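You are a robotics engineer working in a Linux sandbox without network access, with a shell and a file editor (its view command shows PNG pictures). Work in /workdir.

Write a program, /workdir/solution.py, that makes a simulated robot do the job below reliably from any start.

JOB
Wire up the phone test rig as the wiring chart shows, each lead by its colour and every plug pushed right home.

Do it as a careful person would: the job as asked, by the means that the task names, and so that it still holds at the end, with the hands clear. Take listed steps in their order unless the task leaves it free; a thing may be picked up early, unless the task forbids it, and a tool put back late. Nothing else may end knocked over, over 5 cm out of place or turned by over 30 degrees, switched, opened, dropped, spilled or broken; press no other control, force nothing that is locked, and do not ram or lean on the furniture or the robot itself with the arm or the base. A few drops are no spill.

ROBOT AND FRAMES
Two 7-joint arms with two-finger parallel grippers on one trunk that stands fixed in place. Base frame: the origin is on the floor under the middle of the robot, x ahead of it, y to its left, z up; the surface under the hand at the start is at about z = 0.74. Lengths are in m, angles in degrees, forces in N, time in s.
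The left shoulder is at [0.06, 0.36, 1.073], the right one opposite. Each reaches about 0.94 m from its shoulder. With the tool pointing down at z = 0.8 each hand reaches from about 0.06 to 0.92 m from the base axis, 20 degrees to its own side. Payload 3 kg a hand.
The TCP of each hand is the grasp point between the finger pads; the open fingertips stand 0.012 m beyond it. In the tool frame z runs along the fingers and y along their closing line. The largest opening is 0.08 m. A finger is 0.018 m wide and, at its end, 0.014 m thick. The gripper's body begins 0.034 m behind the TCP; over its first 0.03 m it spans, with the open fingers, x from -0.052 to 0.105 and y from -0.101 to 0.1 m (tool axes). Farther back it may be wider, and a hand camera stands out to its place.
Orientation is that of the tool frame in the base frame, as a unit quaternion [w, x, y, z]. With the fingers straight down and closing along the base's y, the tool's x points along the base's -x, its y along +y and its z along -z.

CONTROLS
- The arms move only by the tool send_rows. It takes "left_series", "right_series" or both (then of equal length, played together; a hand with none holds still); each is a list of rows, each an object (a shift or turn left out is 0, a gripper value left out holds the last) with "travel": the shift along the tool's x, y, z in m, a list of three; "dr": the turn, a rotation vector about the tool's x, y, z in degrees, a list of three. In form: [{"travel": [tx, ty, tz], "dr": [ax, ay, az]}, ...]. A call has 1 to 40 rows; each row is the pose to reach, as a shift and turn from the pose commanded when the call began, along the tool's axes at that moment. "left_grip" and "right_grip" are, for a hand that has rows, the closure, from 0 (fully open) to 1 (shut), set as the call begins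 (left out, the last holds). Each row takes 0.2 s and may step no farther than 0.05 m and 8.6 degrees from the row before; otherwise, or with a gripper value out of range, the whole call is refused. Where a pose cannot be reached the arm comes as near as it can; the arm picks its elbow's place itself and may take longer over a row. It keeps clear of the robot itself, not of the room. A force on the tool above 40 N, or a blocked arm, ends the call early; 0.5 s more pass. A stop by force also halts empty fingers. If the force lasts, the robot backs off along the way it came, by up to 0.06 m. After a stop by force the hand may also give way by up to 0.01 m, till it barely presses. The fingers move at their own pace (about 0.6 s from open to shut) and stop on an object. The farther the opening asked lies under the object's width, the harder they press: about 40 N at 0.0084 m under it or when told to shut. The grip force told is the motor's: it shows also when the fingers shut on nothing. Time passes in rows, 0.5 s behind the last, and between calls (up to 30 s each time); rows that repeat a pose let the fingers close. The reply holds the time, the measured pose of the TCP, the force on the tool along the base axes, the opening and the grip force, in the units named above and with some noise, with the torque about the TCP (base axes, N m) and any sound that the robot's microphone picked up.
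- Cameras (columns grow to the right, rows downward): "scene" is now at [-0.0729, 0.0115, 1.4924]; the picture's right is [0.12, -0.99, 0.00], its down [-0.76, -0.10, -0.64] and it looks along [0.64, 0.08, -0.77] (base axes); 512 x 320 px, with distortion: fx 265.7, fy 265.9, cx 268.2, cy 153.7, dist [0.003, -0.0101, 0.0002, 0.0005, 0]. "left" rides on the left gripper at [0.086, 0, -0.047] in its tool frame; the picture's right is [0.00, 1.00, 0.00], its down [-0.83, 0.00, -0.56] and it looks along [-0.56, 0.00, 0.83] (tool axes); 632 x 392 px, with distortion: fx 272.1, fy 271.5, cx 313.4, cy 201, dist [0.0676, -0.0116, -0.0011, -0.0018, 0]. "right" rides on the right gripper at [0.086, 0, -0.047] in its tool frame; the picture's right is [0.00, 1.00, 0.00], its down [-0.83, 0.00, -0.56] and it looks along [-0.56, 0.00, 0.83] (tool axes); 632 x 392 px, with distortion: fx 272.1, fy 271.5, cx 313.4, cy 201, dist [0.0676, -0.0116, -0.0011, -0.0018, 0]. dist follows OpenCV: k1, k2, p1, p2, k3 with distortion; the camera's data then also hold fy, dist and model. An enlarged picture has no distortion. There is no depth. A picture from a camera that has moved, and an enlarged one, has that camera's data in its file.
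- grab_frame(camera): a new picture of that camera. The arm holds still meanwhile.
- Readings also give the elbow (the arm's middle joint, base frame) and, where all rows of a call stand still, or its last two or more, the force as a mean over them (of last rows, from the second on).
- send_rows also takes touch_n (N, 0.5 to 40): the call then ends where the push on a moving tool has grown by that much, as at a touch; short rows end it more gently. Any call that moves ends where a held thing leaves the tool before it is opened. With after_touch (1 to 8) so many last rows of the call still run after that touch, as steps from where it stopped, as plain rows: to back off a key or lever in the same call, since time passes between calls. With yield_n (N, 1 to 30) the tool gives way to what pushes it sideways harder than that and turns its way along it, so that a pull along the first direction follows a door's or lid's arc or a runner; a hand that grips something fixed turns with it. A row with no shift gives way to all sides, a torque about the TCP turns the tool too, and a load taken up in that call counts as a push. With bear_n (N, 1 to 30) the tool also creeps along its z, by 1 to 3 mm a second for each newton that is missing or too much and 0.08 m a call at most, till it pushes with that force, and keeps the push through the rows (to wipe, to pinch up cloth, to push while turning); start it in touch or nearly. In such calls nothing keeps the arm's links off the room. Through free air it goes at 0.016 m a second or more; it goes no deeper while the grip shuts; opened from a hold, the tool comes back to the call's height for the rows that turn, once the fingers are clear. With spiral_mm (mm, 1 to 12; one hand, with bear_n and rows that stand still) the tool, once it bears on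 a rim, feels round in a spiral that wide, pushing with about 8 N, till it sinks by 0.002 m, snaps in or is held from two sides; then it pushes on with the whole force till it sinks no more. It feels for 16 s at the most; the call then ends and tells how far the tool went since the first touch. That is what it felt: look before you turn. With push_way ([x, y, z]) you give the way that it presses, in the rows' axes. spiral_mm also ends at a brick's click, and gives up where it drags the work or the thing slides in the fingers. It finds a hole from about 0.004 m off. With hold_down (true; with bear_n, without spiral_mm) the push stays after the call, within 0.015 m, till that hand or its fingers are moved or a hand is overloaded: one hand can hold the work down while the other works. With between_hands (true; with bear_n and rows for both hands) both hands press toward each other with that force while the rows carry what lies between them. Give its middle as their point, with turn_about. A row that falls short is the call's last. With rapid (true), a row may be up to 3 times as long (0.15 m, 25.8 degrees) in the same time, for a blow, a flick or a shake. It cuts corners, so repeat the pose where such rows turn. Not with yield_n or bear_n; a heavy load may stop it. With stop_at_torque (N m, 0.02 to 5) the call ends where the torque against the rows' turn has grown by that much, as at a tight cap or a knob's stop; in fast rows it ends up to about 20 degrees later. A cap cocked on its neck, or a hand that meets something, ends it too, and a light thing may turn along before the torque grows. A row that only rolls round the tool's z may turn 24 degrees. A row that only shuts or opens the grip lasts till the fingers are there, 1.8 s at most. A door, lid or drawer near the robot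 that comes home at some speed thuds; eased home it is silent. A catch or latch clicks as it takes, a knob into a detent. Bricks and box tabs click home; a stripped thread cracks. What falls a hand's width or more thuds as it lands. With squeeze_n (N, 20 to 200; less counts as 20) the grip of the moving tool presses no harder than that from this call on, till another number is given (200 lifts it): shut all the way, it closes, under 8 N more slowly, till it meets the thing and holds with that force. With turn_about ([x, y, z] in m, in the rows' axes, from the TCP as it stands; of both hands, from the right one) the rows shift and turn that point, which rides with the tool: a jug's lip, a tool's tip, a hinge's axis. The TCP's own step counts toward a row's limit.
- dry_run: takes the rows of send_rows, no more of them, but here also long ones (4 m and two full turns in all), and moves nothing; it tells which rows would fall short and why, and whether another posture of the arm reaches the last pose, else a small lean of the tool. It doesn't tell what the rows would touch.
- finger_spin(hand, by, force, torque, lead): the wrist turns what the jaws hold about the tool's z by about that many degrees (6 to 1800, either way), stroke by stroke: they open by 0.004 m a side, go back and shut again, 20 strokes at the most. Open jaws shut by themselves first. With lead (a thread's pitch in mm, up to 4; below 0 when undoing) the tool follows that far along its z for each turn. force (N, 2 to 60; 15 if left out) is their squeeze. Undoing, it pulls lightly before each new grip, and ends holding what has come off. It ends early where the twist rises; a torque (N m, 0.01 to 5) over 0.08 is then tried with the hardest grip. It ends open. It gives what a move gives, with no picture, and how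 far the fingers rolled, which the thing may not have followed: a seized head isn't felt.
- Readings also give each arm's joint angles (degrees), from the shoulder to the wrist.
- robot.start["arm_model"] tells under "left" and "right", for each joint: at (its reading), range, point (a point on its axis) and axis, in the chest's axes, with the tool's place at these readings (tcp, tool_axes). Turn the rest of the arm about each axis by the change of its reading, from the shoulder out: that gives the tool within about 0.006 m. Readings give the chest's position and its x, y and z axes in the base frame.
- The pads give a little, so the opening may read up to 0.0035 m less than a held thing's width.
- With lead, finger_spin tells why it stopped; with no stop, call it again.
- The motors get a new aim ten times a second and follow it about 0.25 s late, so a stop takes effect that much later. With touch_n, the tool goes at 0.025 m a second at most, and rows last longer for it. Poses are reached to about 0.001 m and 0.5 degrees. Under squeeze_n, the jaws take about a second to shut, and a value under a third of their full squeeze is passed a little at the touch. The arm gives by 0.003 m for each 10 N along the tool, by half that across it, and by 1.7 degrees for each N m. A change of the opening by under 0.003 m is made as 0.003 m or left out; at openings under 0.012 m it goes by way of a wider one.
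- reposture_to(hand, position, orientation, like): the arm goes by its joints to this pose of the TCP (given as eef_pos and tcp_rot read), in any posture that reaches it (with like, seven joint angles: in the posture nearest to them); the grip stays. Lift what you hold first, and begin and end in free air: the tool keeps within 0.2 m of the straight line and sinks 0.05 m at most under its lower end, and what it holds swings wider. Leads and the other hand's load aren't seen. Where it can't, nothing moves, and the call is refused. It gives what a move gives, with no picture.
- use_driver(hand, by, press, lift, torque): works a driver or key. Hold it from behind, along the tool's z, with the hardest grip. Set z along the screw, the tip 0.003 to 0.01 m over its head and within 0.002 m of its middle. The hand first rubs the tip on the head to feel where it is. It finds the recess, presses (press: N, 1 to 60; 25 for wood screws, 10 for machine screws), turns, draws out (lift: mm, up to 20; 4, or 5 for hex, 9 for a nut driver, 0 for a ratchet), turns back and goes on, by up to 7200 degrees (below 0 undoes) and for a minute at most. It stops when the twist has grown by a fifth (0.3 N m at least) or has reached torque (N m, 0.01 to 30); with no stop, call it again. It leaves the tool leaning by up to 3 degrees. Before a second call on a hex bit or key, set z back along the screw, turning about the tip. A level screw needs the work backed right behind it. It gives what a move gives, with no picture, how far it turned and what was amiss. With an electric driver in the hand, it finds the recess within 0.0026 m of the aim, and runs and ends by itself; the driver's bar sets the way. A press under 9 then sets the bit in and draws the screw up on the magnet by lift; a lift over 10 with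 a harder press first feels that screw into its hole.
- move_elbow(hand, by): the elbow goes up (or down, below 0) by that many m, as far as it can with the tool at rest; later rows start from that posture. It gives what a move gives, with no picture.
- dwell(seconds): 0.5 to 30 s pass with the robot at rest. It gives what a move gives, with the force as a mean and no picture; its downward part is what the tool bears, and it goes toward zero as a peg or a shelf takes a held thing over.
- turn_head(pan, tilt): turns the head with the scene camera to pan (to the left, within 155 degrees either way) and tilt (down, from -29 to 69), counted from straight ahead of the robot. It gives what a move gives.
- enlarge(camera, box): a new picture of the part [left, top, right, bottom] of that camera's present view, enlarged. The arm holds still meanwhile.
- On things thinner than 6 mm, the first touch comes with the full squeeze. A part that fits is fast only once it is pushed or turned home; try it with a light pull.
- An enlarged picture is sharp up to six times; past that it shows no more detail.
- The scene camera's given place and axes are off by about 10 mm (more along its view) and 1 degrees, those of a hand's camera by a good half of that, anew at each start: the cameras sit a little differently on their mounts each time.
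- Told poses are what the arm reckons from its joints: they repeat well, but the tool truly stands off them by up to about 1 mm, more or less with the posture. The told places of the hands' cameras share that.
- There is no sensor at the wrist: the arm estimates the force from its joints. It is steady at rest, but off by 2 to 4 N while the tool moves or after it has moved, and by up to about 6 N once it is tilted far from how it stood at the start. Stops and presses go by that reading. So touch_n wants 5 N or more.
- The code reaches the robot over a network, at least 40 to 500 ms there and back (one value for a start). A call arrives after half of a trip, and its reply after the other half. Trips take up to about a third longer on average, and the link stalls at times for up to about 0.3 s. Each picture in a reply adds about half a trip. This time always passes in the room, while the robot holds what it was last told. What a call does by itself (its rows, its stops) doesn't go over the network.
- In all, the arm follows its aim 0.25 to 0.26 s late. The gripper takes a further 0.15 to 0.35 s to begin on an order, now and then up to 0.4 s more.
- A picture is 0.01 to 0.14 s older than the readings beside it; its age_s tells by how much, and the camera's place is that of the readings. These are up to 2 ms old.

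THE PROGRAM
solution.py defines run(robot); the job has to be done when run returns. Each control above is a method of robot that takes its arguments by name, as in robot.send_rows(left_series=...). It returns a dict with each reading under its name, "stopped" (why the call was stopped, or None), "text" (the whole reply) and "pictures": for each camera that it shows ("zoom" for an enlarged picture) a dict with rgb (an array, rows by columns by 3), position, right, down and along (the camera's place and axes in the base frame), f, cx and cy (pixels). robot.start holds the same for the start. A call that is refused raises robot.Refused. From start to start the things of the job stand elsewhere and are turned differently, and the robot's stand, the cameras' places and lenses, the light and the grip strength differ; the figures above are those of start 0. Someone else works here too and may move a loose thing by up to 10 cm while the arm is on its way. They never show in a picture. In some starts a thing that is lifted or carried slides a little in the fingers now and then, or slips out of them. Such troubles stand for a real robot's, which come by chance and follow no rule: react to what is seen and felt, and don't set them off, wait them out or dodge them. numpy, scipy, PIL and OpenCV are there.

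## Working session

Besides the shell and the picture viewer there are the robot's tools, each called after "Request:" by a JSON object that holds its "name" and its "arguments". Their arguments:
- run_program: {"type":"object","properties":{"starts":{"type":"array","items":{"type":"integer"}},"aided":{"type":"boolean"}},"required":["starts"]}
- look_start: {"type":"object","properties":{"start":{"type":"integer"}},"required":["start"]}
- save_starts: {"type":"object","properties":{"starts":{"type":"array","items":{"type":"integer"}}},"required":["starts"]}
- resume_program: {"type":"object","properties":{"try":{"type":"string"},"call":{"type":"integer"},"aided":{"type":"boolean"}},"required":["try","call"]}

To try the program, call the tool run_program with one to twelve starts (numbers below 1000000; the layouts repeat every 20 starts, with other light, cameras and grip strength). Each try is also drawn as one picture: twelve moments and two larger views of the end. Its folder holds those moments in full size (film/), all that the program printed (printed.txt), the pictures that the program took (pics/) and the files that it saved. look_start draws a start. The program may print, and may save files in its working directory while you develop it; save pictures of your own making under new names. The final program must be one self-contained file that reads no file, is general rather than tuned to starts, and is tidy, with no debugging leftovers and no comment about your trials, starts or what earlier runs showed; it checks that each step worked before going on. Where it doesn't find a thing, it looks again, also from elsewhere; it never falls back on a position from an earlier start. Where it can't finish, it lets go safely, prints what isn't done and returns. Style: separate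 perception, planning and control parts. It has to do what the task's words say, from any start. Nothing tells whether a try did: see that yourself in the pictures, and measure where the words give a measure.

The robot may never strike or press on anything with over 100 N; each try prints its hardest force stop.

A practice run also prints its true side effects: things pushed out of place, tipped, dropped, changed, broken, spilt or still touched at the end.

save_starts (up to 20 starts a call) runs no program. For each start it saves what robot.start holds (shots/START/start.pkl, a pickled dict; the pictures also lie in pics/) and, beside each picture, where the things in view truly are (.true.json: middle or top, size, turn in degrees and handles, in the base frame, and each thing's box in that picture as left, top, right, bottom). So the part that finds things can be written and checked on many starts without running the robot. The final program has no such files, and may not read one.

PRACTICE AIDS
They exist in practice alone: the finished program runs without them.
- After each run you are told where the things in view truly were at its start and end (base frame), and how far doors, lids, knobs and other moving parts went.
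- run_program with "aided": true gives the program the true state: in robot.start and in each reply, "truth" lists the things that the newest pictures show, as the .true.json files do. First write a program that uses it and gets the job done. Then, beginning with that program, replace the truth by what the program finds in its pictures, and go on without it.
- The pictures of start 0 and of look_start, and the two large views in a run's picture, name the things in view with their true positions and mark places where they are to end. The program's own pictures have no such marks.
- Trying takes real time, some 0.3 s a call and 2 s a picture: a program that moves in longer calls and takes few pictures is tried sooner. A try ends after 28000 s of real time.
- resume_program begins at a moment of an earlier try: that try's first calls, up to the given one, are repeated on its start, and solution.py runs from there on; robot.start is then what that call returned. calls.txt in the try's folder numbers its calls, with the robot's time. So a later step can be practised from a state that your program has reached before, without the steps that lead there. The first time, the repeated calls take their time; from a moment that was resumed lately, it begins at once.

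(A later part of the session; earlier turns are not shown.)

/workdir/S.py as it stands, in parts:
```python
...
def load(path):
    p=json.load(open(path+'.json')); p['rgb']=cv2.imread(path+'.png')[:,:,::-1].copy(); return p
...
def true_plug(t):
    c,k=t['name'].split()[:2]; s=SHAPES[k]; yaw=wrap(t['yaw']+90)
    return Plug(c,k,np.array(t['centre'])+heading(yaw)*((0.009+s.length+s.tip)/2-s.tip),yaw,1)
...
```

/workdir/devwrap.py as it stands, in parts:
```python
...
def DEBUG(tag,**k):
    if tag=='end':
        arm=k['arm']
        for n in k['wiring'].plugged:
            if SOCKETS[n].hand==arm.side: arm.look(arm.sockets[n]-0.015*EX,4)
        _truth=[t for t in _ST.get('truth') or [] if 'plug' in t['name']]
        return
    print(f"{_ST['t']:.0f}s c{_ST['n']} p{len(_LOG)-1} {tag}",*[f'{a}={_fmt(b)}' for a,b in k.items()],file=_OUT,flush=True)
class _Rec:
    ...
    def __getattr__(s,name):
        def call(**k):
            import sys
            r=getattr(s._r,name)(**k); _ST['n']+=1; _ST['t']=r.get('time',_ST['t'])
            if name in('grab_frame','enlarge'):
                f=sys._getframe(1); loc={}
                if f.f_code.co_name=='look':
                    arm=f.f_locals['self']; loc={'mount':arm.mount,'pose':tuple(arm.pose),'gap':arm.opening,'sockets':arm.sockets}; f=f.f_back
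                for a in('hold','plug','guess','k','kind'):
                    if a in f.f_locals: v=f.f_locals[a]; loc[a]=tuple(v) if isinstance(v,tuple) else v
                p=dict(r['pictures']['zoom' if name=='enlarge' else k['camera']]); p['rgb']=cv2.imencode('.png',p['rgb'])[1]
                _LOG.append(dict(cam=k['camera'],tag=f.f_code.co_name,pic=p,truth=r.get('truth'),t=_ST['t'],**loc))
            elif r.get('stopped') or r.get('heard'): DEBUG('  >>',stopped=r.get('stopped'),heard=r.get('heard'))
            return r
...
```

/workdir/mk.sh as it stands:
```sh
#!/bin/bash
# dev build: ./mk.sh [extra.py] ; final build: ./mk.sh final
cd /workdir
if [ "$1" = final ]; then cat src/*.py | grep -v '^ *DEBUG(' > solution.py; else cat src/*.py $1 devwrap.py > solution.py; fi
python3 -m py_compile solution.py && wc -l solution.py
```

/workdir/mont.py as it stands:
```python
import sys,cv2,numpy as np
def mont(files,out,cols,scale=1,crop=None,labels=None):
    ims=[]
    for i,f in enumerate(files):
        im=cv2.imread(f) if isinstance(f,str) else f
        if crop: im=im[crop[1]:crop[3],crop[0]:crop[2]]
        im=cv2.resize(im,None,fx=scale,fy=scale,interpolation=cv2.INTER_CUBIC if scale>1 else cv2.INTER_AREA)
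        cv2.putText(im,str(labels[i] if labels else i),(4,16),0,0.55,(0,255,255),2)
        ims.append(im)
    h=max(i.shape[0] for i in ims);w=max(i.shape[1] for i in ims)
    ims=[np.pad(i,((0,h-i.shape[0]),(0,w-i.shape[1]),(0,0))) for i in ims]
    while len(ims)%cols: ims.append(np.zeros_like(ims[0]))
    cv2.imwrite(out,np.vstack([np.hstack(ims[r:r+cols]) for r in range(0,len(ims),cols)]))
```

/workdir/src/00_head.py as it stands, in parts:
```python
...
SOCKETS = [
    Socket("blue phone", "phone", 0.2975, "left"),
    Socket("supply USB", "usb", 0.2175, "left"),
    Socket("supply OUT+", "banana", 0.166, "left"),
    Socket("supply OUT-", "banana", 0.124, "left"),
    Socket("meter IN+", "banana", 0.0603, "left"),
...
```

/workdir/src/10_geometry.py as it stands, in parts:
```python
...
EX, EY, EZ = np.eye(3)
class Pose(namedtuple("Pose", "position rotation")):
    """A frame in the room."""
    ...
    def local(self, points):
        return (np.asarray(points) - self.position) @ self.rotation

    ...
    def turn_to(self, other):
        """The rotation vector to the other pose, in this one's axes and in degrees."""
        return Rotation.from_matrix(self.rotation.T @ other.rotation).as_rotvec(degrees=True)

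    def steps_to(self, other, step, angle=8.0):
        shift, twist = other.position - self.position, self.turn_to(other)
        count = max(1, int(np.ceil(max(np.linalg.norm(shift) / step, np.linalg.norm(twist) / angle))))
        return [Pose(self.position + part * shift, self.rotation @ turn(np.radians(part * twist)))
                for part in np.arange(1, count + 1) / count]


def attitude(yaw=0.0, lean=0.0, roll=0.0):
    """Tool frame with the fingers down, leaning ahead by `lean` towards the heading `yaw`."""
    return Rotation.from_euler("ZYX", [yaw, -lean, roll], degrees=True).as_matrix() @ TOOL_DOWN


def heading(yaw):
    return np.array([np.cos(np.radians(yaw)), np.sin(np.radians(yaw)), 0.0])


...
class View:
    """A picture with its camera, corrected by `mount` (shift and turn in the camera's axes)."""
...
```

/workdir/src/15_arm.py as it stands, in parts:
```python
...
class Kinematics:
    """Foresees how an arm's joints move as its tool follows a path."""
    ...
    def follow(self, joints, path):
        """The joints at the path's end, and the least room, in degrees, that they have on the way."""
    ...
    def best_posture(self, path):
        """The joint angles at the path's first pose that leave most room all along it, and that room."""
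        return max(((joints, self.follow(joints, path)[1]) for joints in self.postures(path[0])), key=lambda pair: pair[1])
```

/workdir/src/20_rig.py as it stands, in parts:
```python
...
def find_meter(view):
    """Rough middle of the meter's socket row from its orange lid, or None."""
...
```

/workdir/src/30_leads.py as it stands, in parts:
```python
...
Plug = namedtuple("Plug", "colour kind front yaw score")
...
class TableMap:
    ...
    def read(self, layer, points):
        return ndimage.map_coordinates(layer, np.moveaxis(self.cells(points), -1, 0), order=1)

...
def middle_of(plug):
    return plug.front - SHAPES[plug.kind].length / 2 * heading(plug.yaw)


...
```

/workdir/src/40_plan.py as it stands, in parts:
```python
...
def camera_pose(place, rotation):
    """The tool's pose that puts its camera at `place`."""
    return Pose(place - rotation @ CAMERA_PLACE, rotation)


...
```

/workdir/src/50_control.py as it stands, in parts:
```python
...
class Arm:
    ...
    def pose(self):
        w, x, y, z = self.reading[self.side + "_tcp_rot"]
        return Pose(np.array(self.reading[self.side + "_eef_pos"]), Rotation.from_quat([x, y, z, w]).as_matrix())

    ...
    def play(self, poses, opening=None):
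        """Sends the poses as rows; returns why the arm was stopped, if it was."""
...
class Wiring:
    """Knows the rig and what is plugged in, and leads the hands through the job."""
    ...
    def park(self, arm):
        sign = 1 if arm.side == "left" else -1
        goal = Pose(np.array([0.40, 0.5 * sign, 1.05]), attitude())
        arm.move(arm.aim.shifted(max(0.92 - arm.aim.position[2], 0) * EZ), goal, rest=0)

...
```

```bash
cd /workdir && python3 - <<'E'
p='devwrap.py'; s=open(p).read()
s=s.replace("if a in f.f_locals: v=f.f_locals[a]; loc[a]=tuple(v) if isinstance(v,tuple) else v","if a in f.f_locals and isinstance(f.f_locals[a],(tuple,int,str,np.integer)): v=f.f_locals[a]; loc[a]=tuple(v) if isinstance(v,tuple) else v")
open(p,'w').write(s)
E
cat > e6.py <<'E'
def run(robot):
    rng=np.random.default_rng(int(abs(robot.start['left_eef_pos'][0])*1e4))
    W=Wiring(robot)
    for a in W.arms.values(): W.park(a)
    arm=W.arms['right']; K=Kinematics(robot.start,'right')
    def joints(): return np.array(arm.reading['right_joint angles'])
    def quat(p): x,y,z,w=Rotation.from_matrix(p.rotation).as_quat(); return [w,x,y,z]
    for n in range(6):
        fx=rng.choice([0.605,0.655,0.705]); my=rng.uniform(-0.14,0.065); up=0.10
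        k=rng.integers(6)+6; s=np.array([fx,my+SOCKETS[k].offset,0.785+up])
        lean=rng.choice([16,24,31]); yaw=rng.uniform(-60,60)
        g=np.array([fx-rng.uniform(0.04,0.2),s[1]+rng.uniform(-0.15,0.15),0.755+up])
        sv=camera_pose(np.array([fx-0.13,my-0.149,1.07+0.05]),attitude(0,-25))
        goals=[Pose(g+0.045*EZ,attitude(yaw,lean)),Pose(g,attitude(yaw,lean)),Pose(s-[0.05,0,0],attitude(0,lean)),Pose(s+[-0.05,0,0.08],attitude(0,lean)),sv]
        P=[sv]
        for q in goals[:-1]: P+=P[-1].steps_to(q,0.045)
        q,room=K.best_posture(P)
        DEBUG('case',g=g,s=s,yaw=yaw,lean=lean,q=q,room=room)
        try:
            arm.reading=robot.reposture_to(hand='right',position=sv.position.tolist(),orientation=quat(sv),like=q.tolist()); arm.aim=arm.pose
        except robot.Refused as e: DEBUG('refused',e=str(e)); continue
        DEBUG('rep',q=joints(),err=(arm.pose.position-sv.position)*1000)
        if n==0: DEBUG('text',t=arm.reading['text'])
        for goal in goals:
            pred,room=K.follow(joints(),arm.aim.steps_to(goal,0.045))
            if n==0 and goal is goals[0]:
                r=robot.dry_run(right_series=[{"travel":arm.aim.local(goal.position).tolist(),"dr":arm.aim.turn_to(goal).tolist()}]); DEBUG('dry',r={k:v for k,v in r.items() if k!='pictures'})
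            arm.play(arm.aim.steps_to(goal,0.045)+[goal])
            DEBUG('  ',real=joints().round(),pred=pred.round(),room=int(room),err=np.linalg.norm(arm.pose.position-goal.position)*1000)
            if np.linalg.norm(arm.pose.position-goal.position)>0.01: arm.aim=arm.pose
E
./mk.sh e6.py
```

```text
1304 solution.py
```

Request:
{"name": "run_program", "arguments": {"starts": [1,3], "aided": true}}

```text
start 1: the program ran to its end; ended at 83 s after 39 calls; force stops 0; side effects: none; picture: runs/009_start1/film.png
truly, at the start (base frame, m): blue lead middle [0.532, 0.383, 0.742]; blue phone plug middle [0.637, 0.42, 0.744], turned -85.0 degrees; blue usb plug middle [0.641, 0.364, 0.744], turned -85.0 degrees; red lead middle [0.532, 0.165, 0.742]; red banana plug middle [0.643, 0.138, 0.745], turned -118.0 degrees; red banana plug middle [0.617, 0.088, 0.745], turned -118.0 degrees; black lead middle [0.505, 0.28, 0.742]; black banana plug middle [0.616, 0.252, 0.745], turned -119.0 degrees; black banana plug middle [0.59, 0.203, 0.745], turned -119.0 degrees; white lead middle [0.54, -0.012, 0.742]; white usb plug middle [0.64, 0.037, 0.744], turned -79.0 degrees; white phone plug middle [0.65, -0.018, 0.744], turned -79.0 degrees; yellow lead middle [0.489, -0.142, 0.743]; yellow usb plug middle [0.594, -0.173, 0.745], turned -120.0 degrees; yellow power plug middle [0.571, -0.222, 0.745], turned -121.0 degrees; green lead middle [0.545, -0.115, 0.743]
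truly, at the end (base frame, m): blue lead middle [0.532, 0.383, 0.742]; blue phone plug middle [0.637, 0.42, 0.744], turned -85.0 degrees; blue usb plug middle [0.641, 0.364, 0.744], turned -85.0 degrees; red lead middle [0.532, 0.165, 0.742]; red banana plug middle [0.643, 0.138, 0.745], turned -118.0 degrees; red banana plug middle [0.617, 0.088, 0.745], turned -118.0 degrees; black lead middle [0.505, 0.28, 0.742]; black banana plug middle [0.616, 0.252, 0.745], turned -119.0 degrees; black banana plug middle [0.59, 0.203, 0.745], turned -119.0 degrees; white lead middle [0.54, -0.012, 0.742]; white usb plug middle [0.64, 0.037, 0.744], turned -79.0 degrees; white phone plug middle [0.65, -0.018, 0.744], turned -79.0 degrees; yellow lead middle [0.489, -0.142, 0.743]; yellow usb plug middle [0.594, -0.173, 0.745], turned -120.0 degrees; yellow power plug middle [0.571, -0.222, 0.745], turned -121.0 degrees; green lead middle [0.545, -0.115, 0.743]

start 3: the program ran to its end; ended at 81 s after 39 calls; force stops 0; side effects: none; picture: runs/009_start3/film.png
truly, at the start (base frame, m): blue lead middle [0.448, 0.308, 0.742]; blue phone plug middle [0.556, 0.28, 0.744], turned -119.0 degrees; blue usb plug middle [0.529, 0.231, 0.744], turned -119.0 degrees; red lead middle [0.462, 0.082, 0.742]; red banana plug middle [0.578, 0.074, 0.745], turned -112.0 degrees; red banana plug middle [0.556, 0.022, 0.745], turned -112.0 degrees; black lead middle [0.415, 0.184, 0.742]; black banana plug middle [0.526, 0.156, 0.745], turned -118.0 degrees; black banana plug middle [0.5, 0.107, 0.745], turned -118.0 degrees; white lead middle [0.446, -0.195, 0.742]; white usb plug middle [0.523, -0.118, 0.744], turned -64.0 degrees; white phone plug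 middle [0.555, -0.165, 0.744], turned -60.0 degrees; yellow lead middle [0.36, -0.321, 0.742]; yellow usb plug middle [0.471, -0.307, 0.744], turned -97.0 degrees; yellow power plug middle [0.464, -0.362, 0.745], turned -97.0 degrees; green lead middle [0.385, -0.226, 0.743]
truly, at the end (base frame, m): blue lead middle [0.448, 0.308, 0.742]; blue phone plug middle [0.556, 0.28, 0.744], turned -119.0 degrees; blue usb plug middle [0.529, 0.231, 0.744], turned -119.0 degrees; red lead middle [0.462, 0.082, 0.742]; red banana plug middle [0.578, 0.074, 0.745], turned -112.0 degrees; red banana plug middle [0.556, 0.022, 0.745], turned -112.0 degrees; black lead middle [0.415, 0.184, 0.742]; black banana plug middle [0.526, 0.156, 0.745], turned -118.0 degrees; black banana plug middle [0.5, 0.107, 0.745], turned -118.0 degrees; white lead middle [0.446, -0.195, 0.742]; white usb plug middle [0.523, -0.118, 0.744], turned -64.0 degrees; white phone plug middle [0.555, -0.165, 0.744], turned -60.0 degrees; yellow lead middle [0.36, -0.321, 0.742]; yellow usb plug middle [0.471, -0.307, 0.744], turned -97.0 degrees; yellow power plug middle [0.464, -0.362, 0.745], turned -97.0 degrees; green lead middle [0.385, -0.226, 0.743]
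```

```bash
cd /workdir && cat runs/009_start1/out.txt runs/009_start3/out.txt | sed 's/ p-1//; s/\. / /g; s/  */ /g; s/\.\]/]/g' | cut -c1-600
```

```text
5s c2 case g=[ 0.5816 -0.0916 0.855 ] s=[ 0.705 -0.2314 0.885 ] yaw=-12 lean=31 q=[ 40.7 29.1 -37.8 86.3 18.6 95.9 0.4] room=17.57
8s c3 rep q=[ 39.9 28.9 -36.8 86.2 18.2 95.9 0.6] err=[0.4206 0.3363 0.2416]
8s c3 text t=time: 8.2left_eef_pos: [0.4002, 0.4995, 1.0499]left_tcp_rot: [-0.001, 0.0, 1.0, 0.0]left_contact_force: [-0.5, -0.3, 2.8]left_torque: [-0.18, -0.1, 0.08]left_finger_gap: 0.0799left_finger_force: 0.0left_joint angles: [-7.8, -31.7, -13.9, 152.0, -8.4, 59.2, -15.4]left_elbow: [-0.0398, 0.366, 1.384]right_eef_pos: [0.6335, -0.2313, 1.0413]right_tcp_rot: [-0.217, -0.001, 0.976, 0.001]right_contact_force: [0.4, 1.7, 1.7]right_torque: [-0.14, -0.22, 0.1]right_finger_gap: 0.0799right_finger_force: 0.1right_joint angles: [39.9, 28.9, -36.8, 86.2, 18.2, 95.9, 0.6]right_elbow: [0.253, -0.26
8s c4 dry r={'stopped': None, 'text': 'every row is in reach', 'every row is in reach': '', 'truth': [{'name': 'blue lead', 'centre': [0.532, 0.383, 0.742], 'corners': [[0.621, 0.362, 0.744], [0.618, 0.418, 0.744], [0.461, 0.396, 0.742], [0.465, 0.355, 0.742]], 'top_z': 0.744}, {'name': 'blue phone plug', 'centre': [0.637, 0.42, 0.744], 'size': [0.013, 0.008, 0.042], 'yaw': -85.0, 'tilt': 90, 'foot_top_z': [0.74, 0.748]}, {'name': 'blue usb plug', 'centre': [0.641, 0.364, 0.744], 'size': [0.016, 0.009, 0.046], 'yaw': -85.0, 'tilt': 90, 'foot_top_z': [0.74, 0.749]}, {'name': 'red lead', 'centre
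11s c5 real=[ 84 28 -54 134 -8 7 57] pred=[ 83 27 -53 134 -10 7 58] room=24 err=0.5283
12s c6 real=[ 78 34 -47 134 -6 2 58] pred=[ 78 33 -47 134 -6 2 58] room=34 err=1.178
14s c7 real=[ 34 24 -24 133 -18 -5 33] pred=[ 33 23 -23 133 -18 -5 33] room=24 err=1.168
15s c8 real=[ 35 12 -25 134 -19 6 31] pred=[ 33 12 -23 133 -18 5 30] room=17 err=1.322
18s c9 real=[ 21 24 -12 87 9 93 7] pred=[18 25 -9 87 8 94 8] room=36 err=0.5603
18s c9 case g=[0.5066 0.0696 0.855 ] s=[ 0.655 -0.0621 0.885 ] yaw=4.727 lean=16 q=[12.2 16.8 3.7 98.1 5.6 89.2 14.7] room=45.18
19s c10 rep q=[12.2 16.7 3.6 98.4 5.7 89 14.6] err=[ 0.0206 -0.7282 -0.6584]
21s c11 real=[ 40 21 5 120 -25 28 60] pred=[ 40 21 5 120 -26 28 61] room=50 err=1.153
23s c12 real=[ 41 27 3 120 -29 24 64] pred=[ 41 27 3 120 -29 24 64] room=53 err=1.029
24s c13 real=[ 26 23 3 122 -22 23 47] pred=[ 26 23 3 121 -22 23 48] room=52 err=0.9884
26s c14 real=[ 24 14 6 121 -17 32 42] pred=[ 24 14 6 121 -17 32 43] room=52 err=1.063
28s c15 real=[11 17 5 98 5 89 15] pred=[11 17 6 98 5 89 15] room=45 err=0.9833
28s c15 case g=[ 0.593 -0.3774 0.855 ] s=[ 0.655 -0.2359 0.885 ] yaw=34.17 lean=24 q=[-37.5 47.3 77.5 93 -29.1 96.4 45.4] room=34.02
31s c16 rep q=[-36.4 44.1 74.4 93.2 -26.3 95.2 43.3] err=[ 0.7206 -0.344 0.0416]
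33s c17 real=[-87 52 76 136 -73 31 6] pred=[-87 51 76 136 -71 30 5] room=35 err=0.9464
34s c18 real=[-82 54 68 134 -80 27 10] pred=[-82 54 68 134 -79 27 10] room=38 err=1.831
36s c19 real=[-59 42 70 132 -90 36 75] pred=[-59 42 70 132 -90 37 75] room=36 err=1.309
38s c20 real=[-71 38 85 133 -76 40 65] pred=[-70 36 84 133 -74 39 64] room=31 err=1.488
40s c21 real=[-38 48 79 93 -30 97 46] pred=[-38 48 79 93 -30 97 46] room=34 err=1.798
40s c21 case g=[ 0.5534 -0.1773 0.855 ] s=[ 0.655 -0.2939 0.885 ] yaw=-36.94 lean=31 q=[ 68.9 35.4 -73.9 100.2 29.9 96.7 -13.4] room=1.709
45s c22 rep q=[ 67.3 32.3 -70.7 100.6 27.2 95.3 -11.3] err=[-0.1794 0.0978 -0.2584]
48s c23 real=[108 54 -75 138 54 27 33] pred=[108 53 -75 138 52 26 34] room=9 err=0.7048
49s c24 real=[102 55 -67 136 58 22 32] pred=[103 56 -67 136 58 22 32] room=8 err=0.2324
51s c25 real=[ 36 20 -17 132 92 -5 -72] pred=[ 13 18 7 137 69 -12 -53] room=-11 err=0.9682
53s c26 real=[ 82 12 -68 143 40 3 -22] pred=[ 79 10 -66 144 33 2 -17] room=-8 err=0.2468
55s c27 real=[ 65 29 -67 101 24 94 -9] pred=[ 65 29 -66 101 24 94 -9] room=4 err=0.7217
55s c27 case g=[ 0.4376 -0.3648 0.855 ] s=[ 0.605 -0.2164 0.885 ] yaw=-1.744 lean=16 q=[-57.5 58.7 95.2 108.3 -39.2 100.7 51.7] room=12.29
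61s c28 rep q=[-58 54.8 93.4 108.7 -36.4 98.5 49.5] err=[-0.0794 -0.694 -0.3584]
64s c29 real=[-36 -14 47 167 46 10 -31] pred=[-112 62 95 162 -90 55 57] room=12 err=0.4848
65s c30 real=[-45 -0 52 168 28 -4 -20] pred=[-44 -1 51 168 30 -4 -21] room=-12 err=0.7938
68s c31 real=[-114 -14 135 144 19 11 5] pred=[-41 18 52 140 -53 20 57] room=-17 err=1.664
69s c32 real=[-97 4 113 143 -19 24 31] pred=[-90 6 105 143 -24 25 35] room=-8 err=1.035
71s c33 real=[-104 -17 113 110 19 89 2] pred=[-103 -18 112 111 19 89 1] room=3 err=1.251
71s c33 case g=[ 0.5461 -0.3577 0.855 ] s=[ 0.655 -0.2509 0.885 ] yaw=-12.71 lean=16 q=[-35.1 65.4 90.9 88.7 -44.6 105.6 57.2] room=28.56
74s c34 rep q=[-35.2 66.2 91.5 88.7 -45.3 106 57.6] err=[ 0.2206 0.1226 -0.1584]
77s c35 real=[-90 70 89 142 -93 67 69] pred=[-90 69 89 142 -93 66 69] room=30 err=0.7498
78s c36 real=[-87 70 82 142 -99 64 71] pred=[ -87 71 82 142 -100 64 71] room=28 err=0.8101
79s c37 real=[-68 72 84 130 -95 67 64] pred=[-68 72 84 129 -94 67 64] room=27 err=0.6349
81s c38 real=[-71 70 94 129 -86 72 61] pred=[-70 70 94 129 -85 72 61] room=28 err=0.7413
83s c39 real=[-35 67 92 89 -46 106 58] pred=[-35 67 92 89 -46 106 58] room=30 err=0.4497
83s c39 finished cpu=2.119
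6s c2 case g=[ 0.4779 -0.5048 0.855 ] s=[ 0.655 -0.3934 0.885 ] yaw=22.05 lean=31 q=[-52.6 39.5 77.4 100.4 -26.4 94.9 33 ] room=14.78
10s c3 rep q=[-51.4 36.7 74.8 100.5 -23.9 93.7 31 ] err=[0.4206 0.3938 0.1416]
10s c3 text t=time: 10.0left_eef_pos: [0.401, 0.4992, 1.0502]left_tcp_rot: [0.0, 0.001, 1.0, 0.0]left_contact_force: [-2.6, 0.2, 0.3]left_torque: [-0.08, -0.41, -0.01]left_finger_gap: 0.0799left_finger_force: 0.1left_joint angles: [-8.2, -31.5, -13.4, 152.0, -8.2, 59.1, -15.6]left_elbow: [-0.039, 0.365, 1.3842]right_eef_pos: [0.5835, -0.2595, 1.0412]right_tcp_rot: [-0.215, 0.0, 0.977, 0.001]right_contact_force: [0.0, 1.2, -0.8]right_torque: [-0.23, -0.16, -0.05]right_finger_gap: 0.0799right_finger_force: 0.0right_joint angles: [-51.4, 36.7, 74.8, 100.5, -23.9, 93.7, 31.0]right_elbow: [0.251, -
10s c4 dry r={'stopped': None, 'text': 'every row is in reach', 'every row is in reach': '', 'truth': [{'name': 'blue lead', 'centre': [0.448, 0.308, 0.742], 'corners': [[0.54, 0.289, 0.744], [0.402, 0.36, 0.742], [0.377, 0.328, 0.742], [0.51, 0.241, 0.744]], 'top_z': 0.744}, {'name': 'blue phone plug', 'centre': [0.556, 0.28, 0.744], 'size': [0.013, 0.008, 0.042], 'yaw': -119.0, 'tilt': 90, 'foot_top_z': [0.74, 0.748]}, {'name': 'blue usb plug', 'centre': [0.529, 0.231, 0.744], 'size': [0.016, 0.009, 0.046], 'yaw': -119.0, 'tilt': 90, 'foot_top_z': [0.74, 0.749]}, {'name': 'red lead', 'centre
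13s c5 real=[-121 46 79 153 -76 16 -0] pred=[-120 43 78 154 -72 13 -3] room=13 err=0.9431
15s c6 real=[-111 46 66 149 -89 12 9] pred=[-110 45 65 149 -88 10 9] room=8 err=1.947
16s c7 real=[ -84 50 73 135 -105 32 66] pred=[ -83 48 72 135 -105 30 66] room=13 err=1.607
18s c8 real=[-94 45 86 138 -88 34 55] pred=[-93 43 86 138 -87 32 55] room=34 err=0.8832
21s c9 real=[-54 46 82 100 -31 98 37] pred=[-54 45 81 100 -31 97 36] room=36 err=0.3867
21s c9 case g=[ 0.444 -0.049 0.855] s=[ 0.605 -0.1956 0.885 ] yaw=54.1 lean=16 q=[-55.3 48.2 89.7 108.2 -31.3 94.7 47.1] room=32.84
22s c10 rep q=[-55.1 44.7 88 108.4 -28.6 93.3 44.7] err=[0.0206 0.7433 0.4416]
25s c11 real=[-50 49 82 141 -77 42 34] pred=[-50 49 83 141 -77 41 34] room=32 err=1.034
26s c12 real=[-44 51 74 140 -85 39 38] pred=[-44 51 74 140 -85 38 38] room=33 err=1.643
29s c13 real=[-59 41 75 136 -79 42 73] pred=[-59 42 75 136 -79 42 72] room=33 err=1.278
30s c14 real=[-71 39 91 136 -67 48 64] pred=[-71 38 91 137 -65 47 64] room=32 err=1.584
32s c15 real=[-55 46 88 108 -29 94 46] pred=[-55 46 88 108 -29 94 45] room=39 err=0.3435
32s c15 case g=[ 0.4276 -0.2274 0.855 ] s=[ 0.605 -0.0862 0.885 ] yaw=39.39 lean=31 q=[-58.2 45.4 89.3 109.5 -29.7 93.9 43.8] room=12.36
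33s c16 rep q=[-58.2 43 88.2 109.6 -27.8 92.9 42.1] err=[0.0206 0.1526 0.2416]
36s c17 real=[ -94 51 86 161 -107 25 45] pred=[ -94 48 86 161 -106 23 45] room=12 err=0.9087
38s c18 real=[ -86 55 75 158 -120 28 52] pred=[ -86 54 75 158 -119 27 52] room=14 err=0.6144
40s c19 real=[ -47 61 80 133 -108 63 96] pred=[ -47 63 81 133 -109 65 95] room=18 err=1.492
42s c20 real=[-52 59 92 133 -98 67 90] pred=[-52 58 91 133 -98 66 90] room=26 err=0.649
44s c21 real=[-56 66 98 108 -44 104 56] pred=[-56 65 98 108 -43 104 55] room=34 err=0.5837
44s c21 case g=[ 0.5593 -0.2625 0.855 ] s=[ 0.705 -0.4106 0.885 ] yaw=-17.43 lean=24 q=[-47.2 65.5 90.6 85 -49.2 111.8 42 ] room=24.82
46s c22 rep q=[-47.1 61.4 86.8 85.2 -45.2 109.2 39.8] err=[ 0.5206 0.4788 -0.3584]
48s c23 real=[-74 54 86 141 -97 58 92] pred=[-73 53 85 140 -95 57 92] room=27 err=1.131
50s c24 real=[ -69 56 78 140 -103 56 96] pred=[ -69 56 78 139 -103 57 96] room=23 err=0.8296
52s c25 real=[-80 62 75 125 -94 45 50] pred=[-79 61 75 125 -93 45 50] room=33 err=1.525
53s c26 real=[-85 58 86 126 -84 50 44] pred=[-85 58 86 126 -83 50 44] room=39 err=0.9556
55s c27 real=[-47 55 82 86 -40 105 37] pred=[-47 55 81 86 -40 105 37] room=33 err=0.6651
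55s c27 case g=[ 0.5633 -0.1948 0.855 ] s=[ 0.605 -0.1355 0.885 ] yaw=-14.74 lean=16 q=[ 28.9 11.6 -7.6 105.7 10.3 86.4 18.4] room=34.15
59s c28 rep q=[ 27.1 11.5 -5.7 105.8 10.1 86.3 18.6] err=[ 0.2206 -0.0695 0.1416]
61s c29 real=[ 30 10 -12 140 -21 19 52] pred=[ 31 10 -13 140 -21 19 52] room=34 err=0.4432
62s c30 real=[ 31 16 -14 139 -23 12 55] pred=[ 31 16 -14 139 -23 12 55] room=34 err=0.6255
64s c31 real=[ 29 13 -6 138 -20 15 42] pred=[ 29 13 -6 138 -20 15 43] room=35 err=0.4344
65s c32 real=[ 28 3 -3 137 -15 26 37] pred=[ 28 3 -3 137 -15 26 37] room=36 err=0.2342
67s c33 real=[ 24 11 -3 106 10 86 19] pred=[ 25 12 -3 106 10 86 19] room=40 err=0.2754
67s c33 case g=[ 0.5286 -0.3943 0.855 ] s=[ 0.605 -0.376 0.885] yaw=39.87 lean=24 q=[-62.3 41.7 88.8 111 -27.6 92.9 39.2] room=28.1
71s c34 rep q=[-62.3 38.4 87.4 111.3 -25.3 91.5 37.3] err=[ 0.2206 -0.2898 -0.1584]
74s c35 real=[-102 60 82 146 -76 37 -2] pred=[-102 58 82 146 -76 36 -2] room=27 err=0.6775
75s c36 real=[-97 60 74 144 -84 32 1] pred=[-97 60 74 144 -84 33 1] room=28 err=0.9166
77s c37 real=[-91 51 80 143 -96 38 60] pred=[-90 49 79 143 -96 37 61] room=29 err=0.5901
78s c38 real=[-101 50 95 145 -81 43 51] pred=[-101 48 95 145 -81 42 51] room=29 err=1.216
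80s c39 real=[-62 44 90 111 -30 94 41] pred=[-62 44 90 111 -29 94 41] room=31 err=0.5473
80s c39 finished cpu=2.042
```

```bash
cd /workdir && cat > t19.py <<'E'
from S import *
import glob
ch=['blue','blue','red','black','red','black','white','yellow','white','green','green','yellow']
LAY={}
for s in range(20):
    st=pickle.load(open(f'shots/{s}/start.pkl','rb')); v=View(st['pictures']['scene']); m=find_meter(v)
    T={}
    for f in glob.glob(f'shots/{s}/pics/*.true.json'):
        t=json.load(open(f)); t=t if isinstance(t,list) else t.get('things',t)
        for a in t: T[a['name'],tuple(a['centre'])]=a
    P=[true_plug(t) for t in T.values() if 'plug' in t['name']]
    g=[p for p in P if p.colour=='green']
    face=min((0.605,0.655,0.705),key=lambda f:abs(f-m[0])); 
    my=min(np.arange(-0.1375,0.07,0.05),key=lambda y:abs(y-m[1]))
    if len(g)<2:
        c=[t for t in T.values() if t['name']=='green lead'][0]['corners']; c=np.array(c)
        P=[p for p in P if p.colour!='green']
        for a,b in ((0,3),(1,2)):
            d=c[a]-c[b]; yaw=np.degrees(np.arctan2(*(c[0]+c[1]-c[2]-c[3])[1::-1]))
            P.append(Plug('green','audio',c[a]+0.033*heading(yaw),yaw,1))
    LAY[s]=(np.array([[face,my+so.offset,0.7755] for so in SOCKETS]),[tuple(p) for p in P])
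    print(s,len(g),len(P),face,round(my,3),m[:2].round(3))
pickle.dump(LAY,open('tmp/lay.pkl','wb'))
E
python3 t19.py
```

```text
0 0 12 0.705 -0.038 [ 0.695 -0.029]
1 0 12 0.705 0.062 [0.722 0.082]
2 0 12 0.605 0.062 [0.606 0.069]
3 0 12 0.605 -0.038 [ 0.611 -0.019]
4 0 12 0.605 0.013 [0.63  0.013]
5 0 12 0.655 0.062 [0.643 0.06 ]
6 0 12 0.655 0.013 [0.671 0.015]
7 0 12 0.705 0.013 [0.7   0.014]
8 0 12 0.605 -0.038 [ 0.601 -0.024]
9 0 12 0.605 -0.038 [ 0.6   -0.042]
10 0 12 0.605 -0.138 [ 0.629 -0.151]
11 0 12 0.655 0.013 [0.664 0.018]
12 0 12 0.655 -0.038 [ 0.668 -0.045]
13 0 12 0.655 0.013 [0.664 0.011]
14 0 12 0.605 -0.138 [ 0.606 -0.118]
15 0 12 0.705 -0.038 [ 0.715 -0.049]
16 0 12 0.605 -0.038 [ 0.576 -0.044]
17 1 11 0.655 -0.088 [ 0.659 -0.108]
18 0 12 0.655 -0.088 [ 0.631 -0.082]
19 0 12 0.655 0.062 [0.669 0.05 ]
```

```bash
cd /workdir && cat > t20.py <<'E'
from S import *
LAY=pickle.load(open('tmp/lay.pkl','rb'))
ch=['blue','blue','red','black','red','black','white','yellow','white','green','green','yellow']
def curve(*c):
    t=np.linspace(0,1,30)[:,None]; c=[np.asarray(a)[None,:2] for a in c]
    while len(c)>1: c=[a*(1-t)+b*t for a,b in zip(c,c[1:])]
    return c[0]
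def tail(p): return p.front-0.175*heading(p.yaw)
def cover(line,p):
    d=lambda q: np.linalg.norm(line-q[:2],axis=1).min()
    return max(0,1-d(p.front-0.017*heading(p.yaw))/0.03, 1-d(p.front+0.005*heading(p.yaw))/0.015)
ims=[]
COL={'blue':(255,80,0),'red':(0,0,255),'black':(0,0,0),'white':(255,255,255),'yellow':(0,255,255),'green':(0,200,0)}
for s,(S,P) in LAY.items():
    P=[Plug(*p) for p in P]
    if len(P)<12: continue
    pl={}
    for c in set(ch):
        ks=[k for k in range(12) if ch[k]==c]; ps=sorted([p for p in P if p.colour==c],key=lambda p:-p.front[1])
        pl.update(zip(ks,ps))
    mate=[[n for n in range(12) if ch[n]==ch[k] and n!=k][0] for k in range(12)]
    c1=np.zeros((12,12));c2=np.zeros((12,12))
    for i in range(12):
        a=S[i]-0.037*EX; b=S[mate[i]]-0.037*EX; dep=(0.235-0.4*abs(a[1]-b[1]))*EX
        leg=curve(a,a-0.07*EX,tail(pl[i])); arch=curve(a,a-dep,b-dep,b)
        for j in range(12):
            if j!=i: c1[i,j]=cover(leg,pl[j]); c2[i,j]=cover(arch,pl[j])/2
        j=mate[i]; m=middle_of(pl[j]); side=np.sign(j-i)
        near=leg[np.argmin(abs(leg[:,0]-m[0]))]
        c1[i,j]=max(c1[i,j],np.clip(1-side*(near[1]-m[1])/0.03,0,1.5))+3*max(0,np.linalg.norm((a-pl[j].front)[:2])-0.15)
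    M=(np.arange(4096)[:,None]>>np.arange(12)&1).astype(bool)
    cost=(M&~M[:,mate])@c1+(M&M[:,mate])@c2
    togo=np.zeros(4096); nxt=np.zeros(4096,int)
    for st in range(4094,-1,-1):
        js=np.nonzero(~M[st])[0]; t=cost[st,js]+togo[st|1<<js]; togo[st]=t.min(); nxt[st]=js[t.argmin()]
    st=0; o=[]
    while st<4095: j=nxt[st]; o.append(f"{ch[j][:3]}{j}"+(f"({cost[st,j]:.1f})" if cost[st,j]>0.1 else '')); st|=1<<j
    print(s,round(togo[0],2),*o)
E
python3 t20.py
```

```text
0 0.51 blu1 red4 whi6 bla5 red2 bla3(0.2) blu0 gre10 whi8 yel11 yel7 gre9(0.3)
1 0.84 blu1 red4 bla5 bla3 blu0 red2(0.5) whi6 whi8 yel11 yel7 gre10 gre9(0.2)
2 0.51 blu0 red4 yel7 gre10 yel11(0.3) gre9 whi8 whi6 bla5 red2 bla3(0.2) blu1
3 0.45 blu0 red4 bla5 red2 bla3 blu1 whi6 gre9 whi8 gre10 yel11 yel7(0.4)
4 0.41 gre10 yel11 yel7 gre9 whi8 red4 bla5 red2 bla3(0.1) blu1 blu0 whi6(0.3)
5 1.52 blu0 red4 bla5 whi6 gre10 whi8 red2(0.8) bla3(0.1) blu1 gre9(0.5) yel11 yel7
6 0.28 blu1 red4 bla5 red2 bla3(0.1) blu0 whi6 gre10 gre9 whi8 yel11 yel7
7 0.53 bla5 red2 bla3(0.1) blu1 blu0 red4 whi6 gre10 gre9 whi8 yel7 yel11(0.4)
8 1.02 blu1 red2 red4 bla5(0.3) yel7 yel11(0.4) gre10 gre9(0.2) whi8 whi6(0.1) bla3 blu0
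9 0.21 red4 bla5 red2 bla3(0.2) blu1 blu0 whi6 yel11 yel7 gre10 gre9 whi8
10 0.66 red4 bla5 bla3(0.2) blu1 blu0 red2 yel7 gre9 whi8 whi6(0.1) gre10 yel11(0.3)
11 0.57 blu0 red4 bla5 red2(0.2) bla3(0.1) blu1 whi6 yel11 yel7 gre10 gre9 whi8(0.2)
12 0.78 blu0 red4 bla5 bla3 blu1 red2 whi6 gre10 gre9(0.2) whi8 yel7(0.1) yel11(0.3)
13 1.05 yel11 yel7 gre10 whi8 whi6(0.2) red4 bla5 red2 gre9(0.6) bla3(0.2) blu1 blu0
14 0.66 red4 bla5 red2 bla3(0.2) blu1 blu0 whi8 yel11 yel7 gre10(0.1) whi6 gre9(0.3)
15 0.68 red4 bla5 red2 bla3 blu1 blu0 gre10 whi8 yel11 yel7 gre9(0.6) whi6
16 0.52 red4 bla5 red2 bla3(0.2) blu1 blu0 whi6 gre9 whi8 gre10 yel11 yel7(0.3)
18 0.47 blu0 red4 bla5 red2(0.1) bla3(0.1) blu1 yel11 yel7 gre10 whi8 gre9(0.2) whi6
19 0.13 blu1 red4 bla5 bla3 blu0 red2 whi6 gre10 yel11 yel7 gre9 whi8
```

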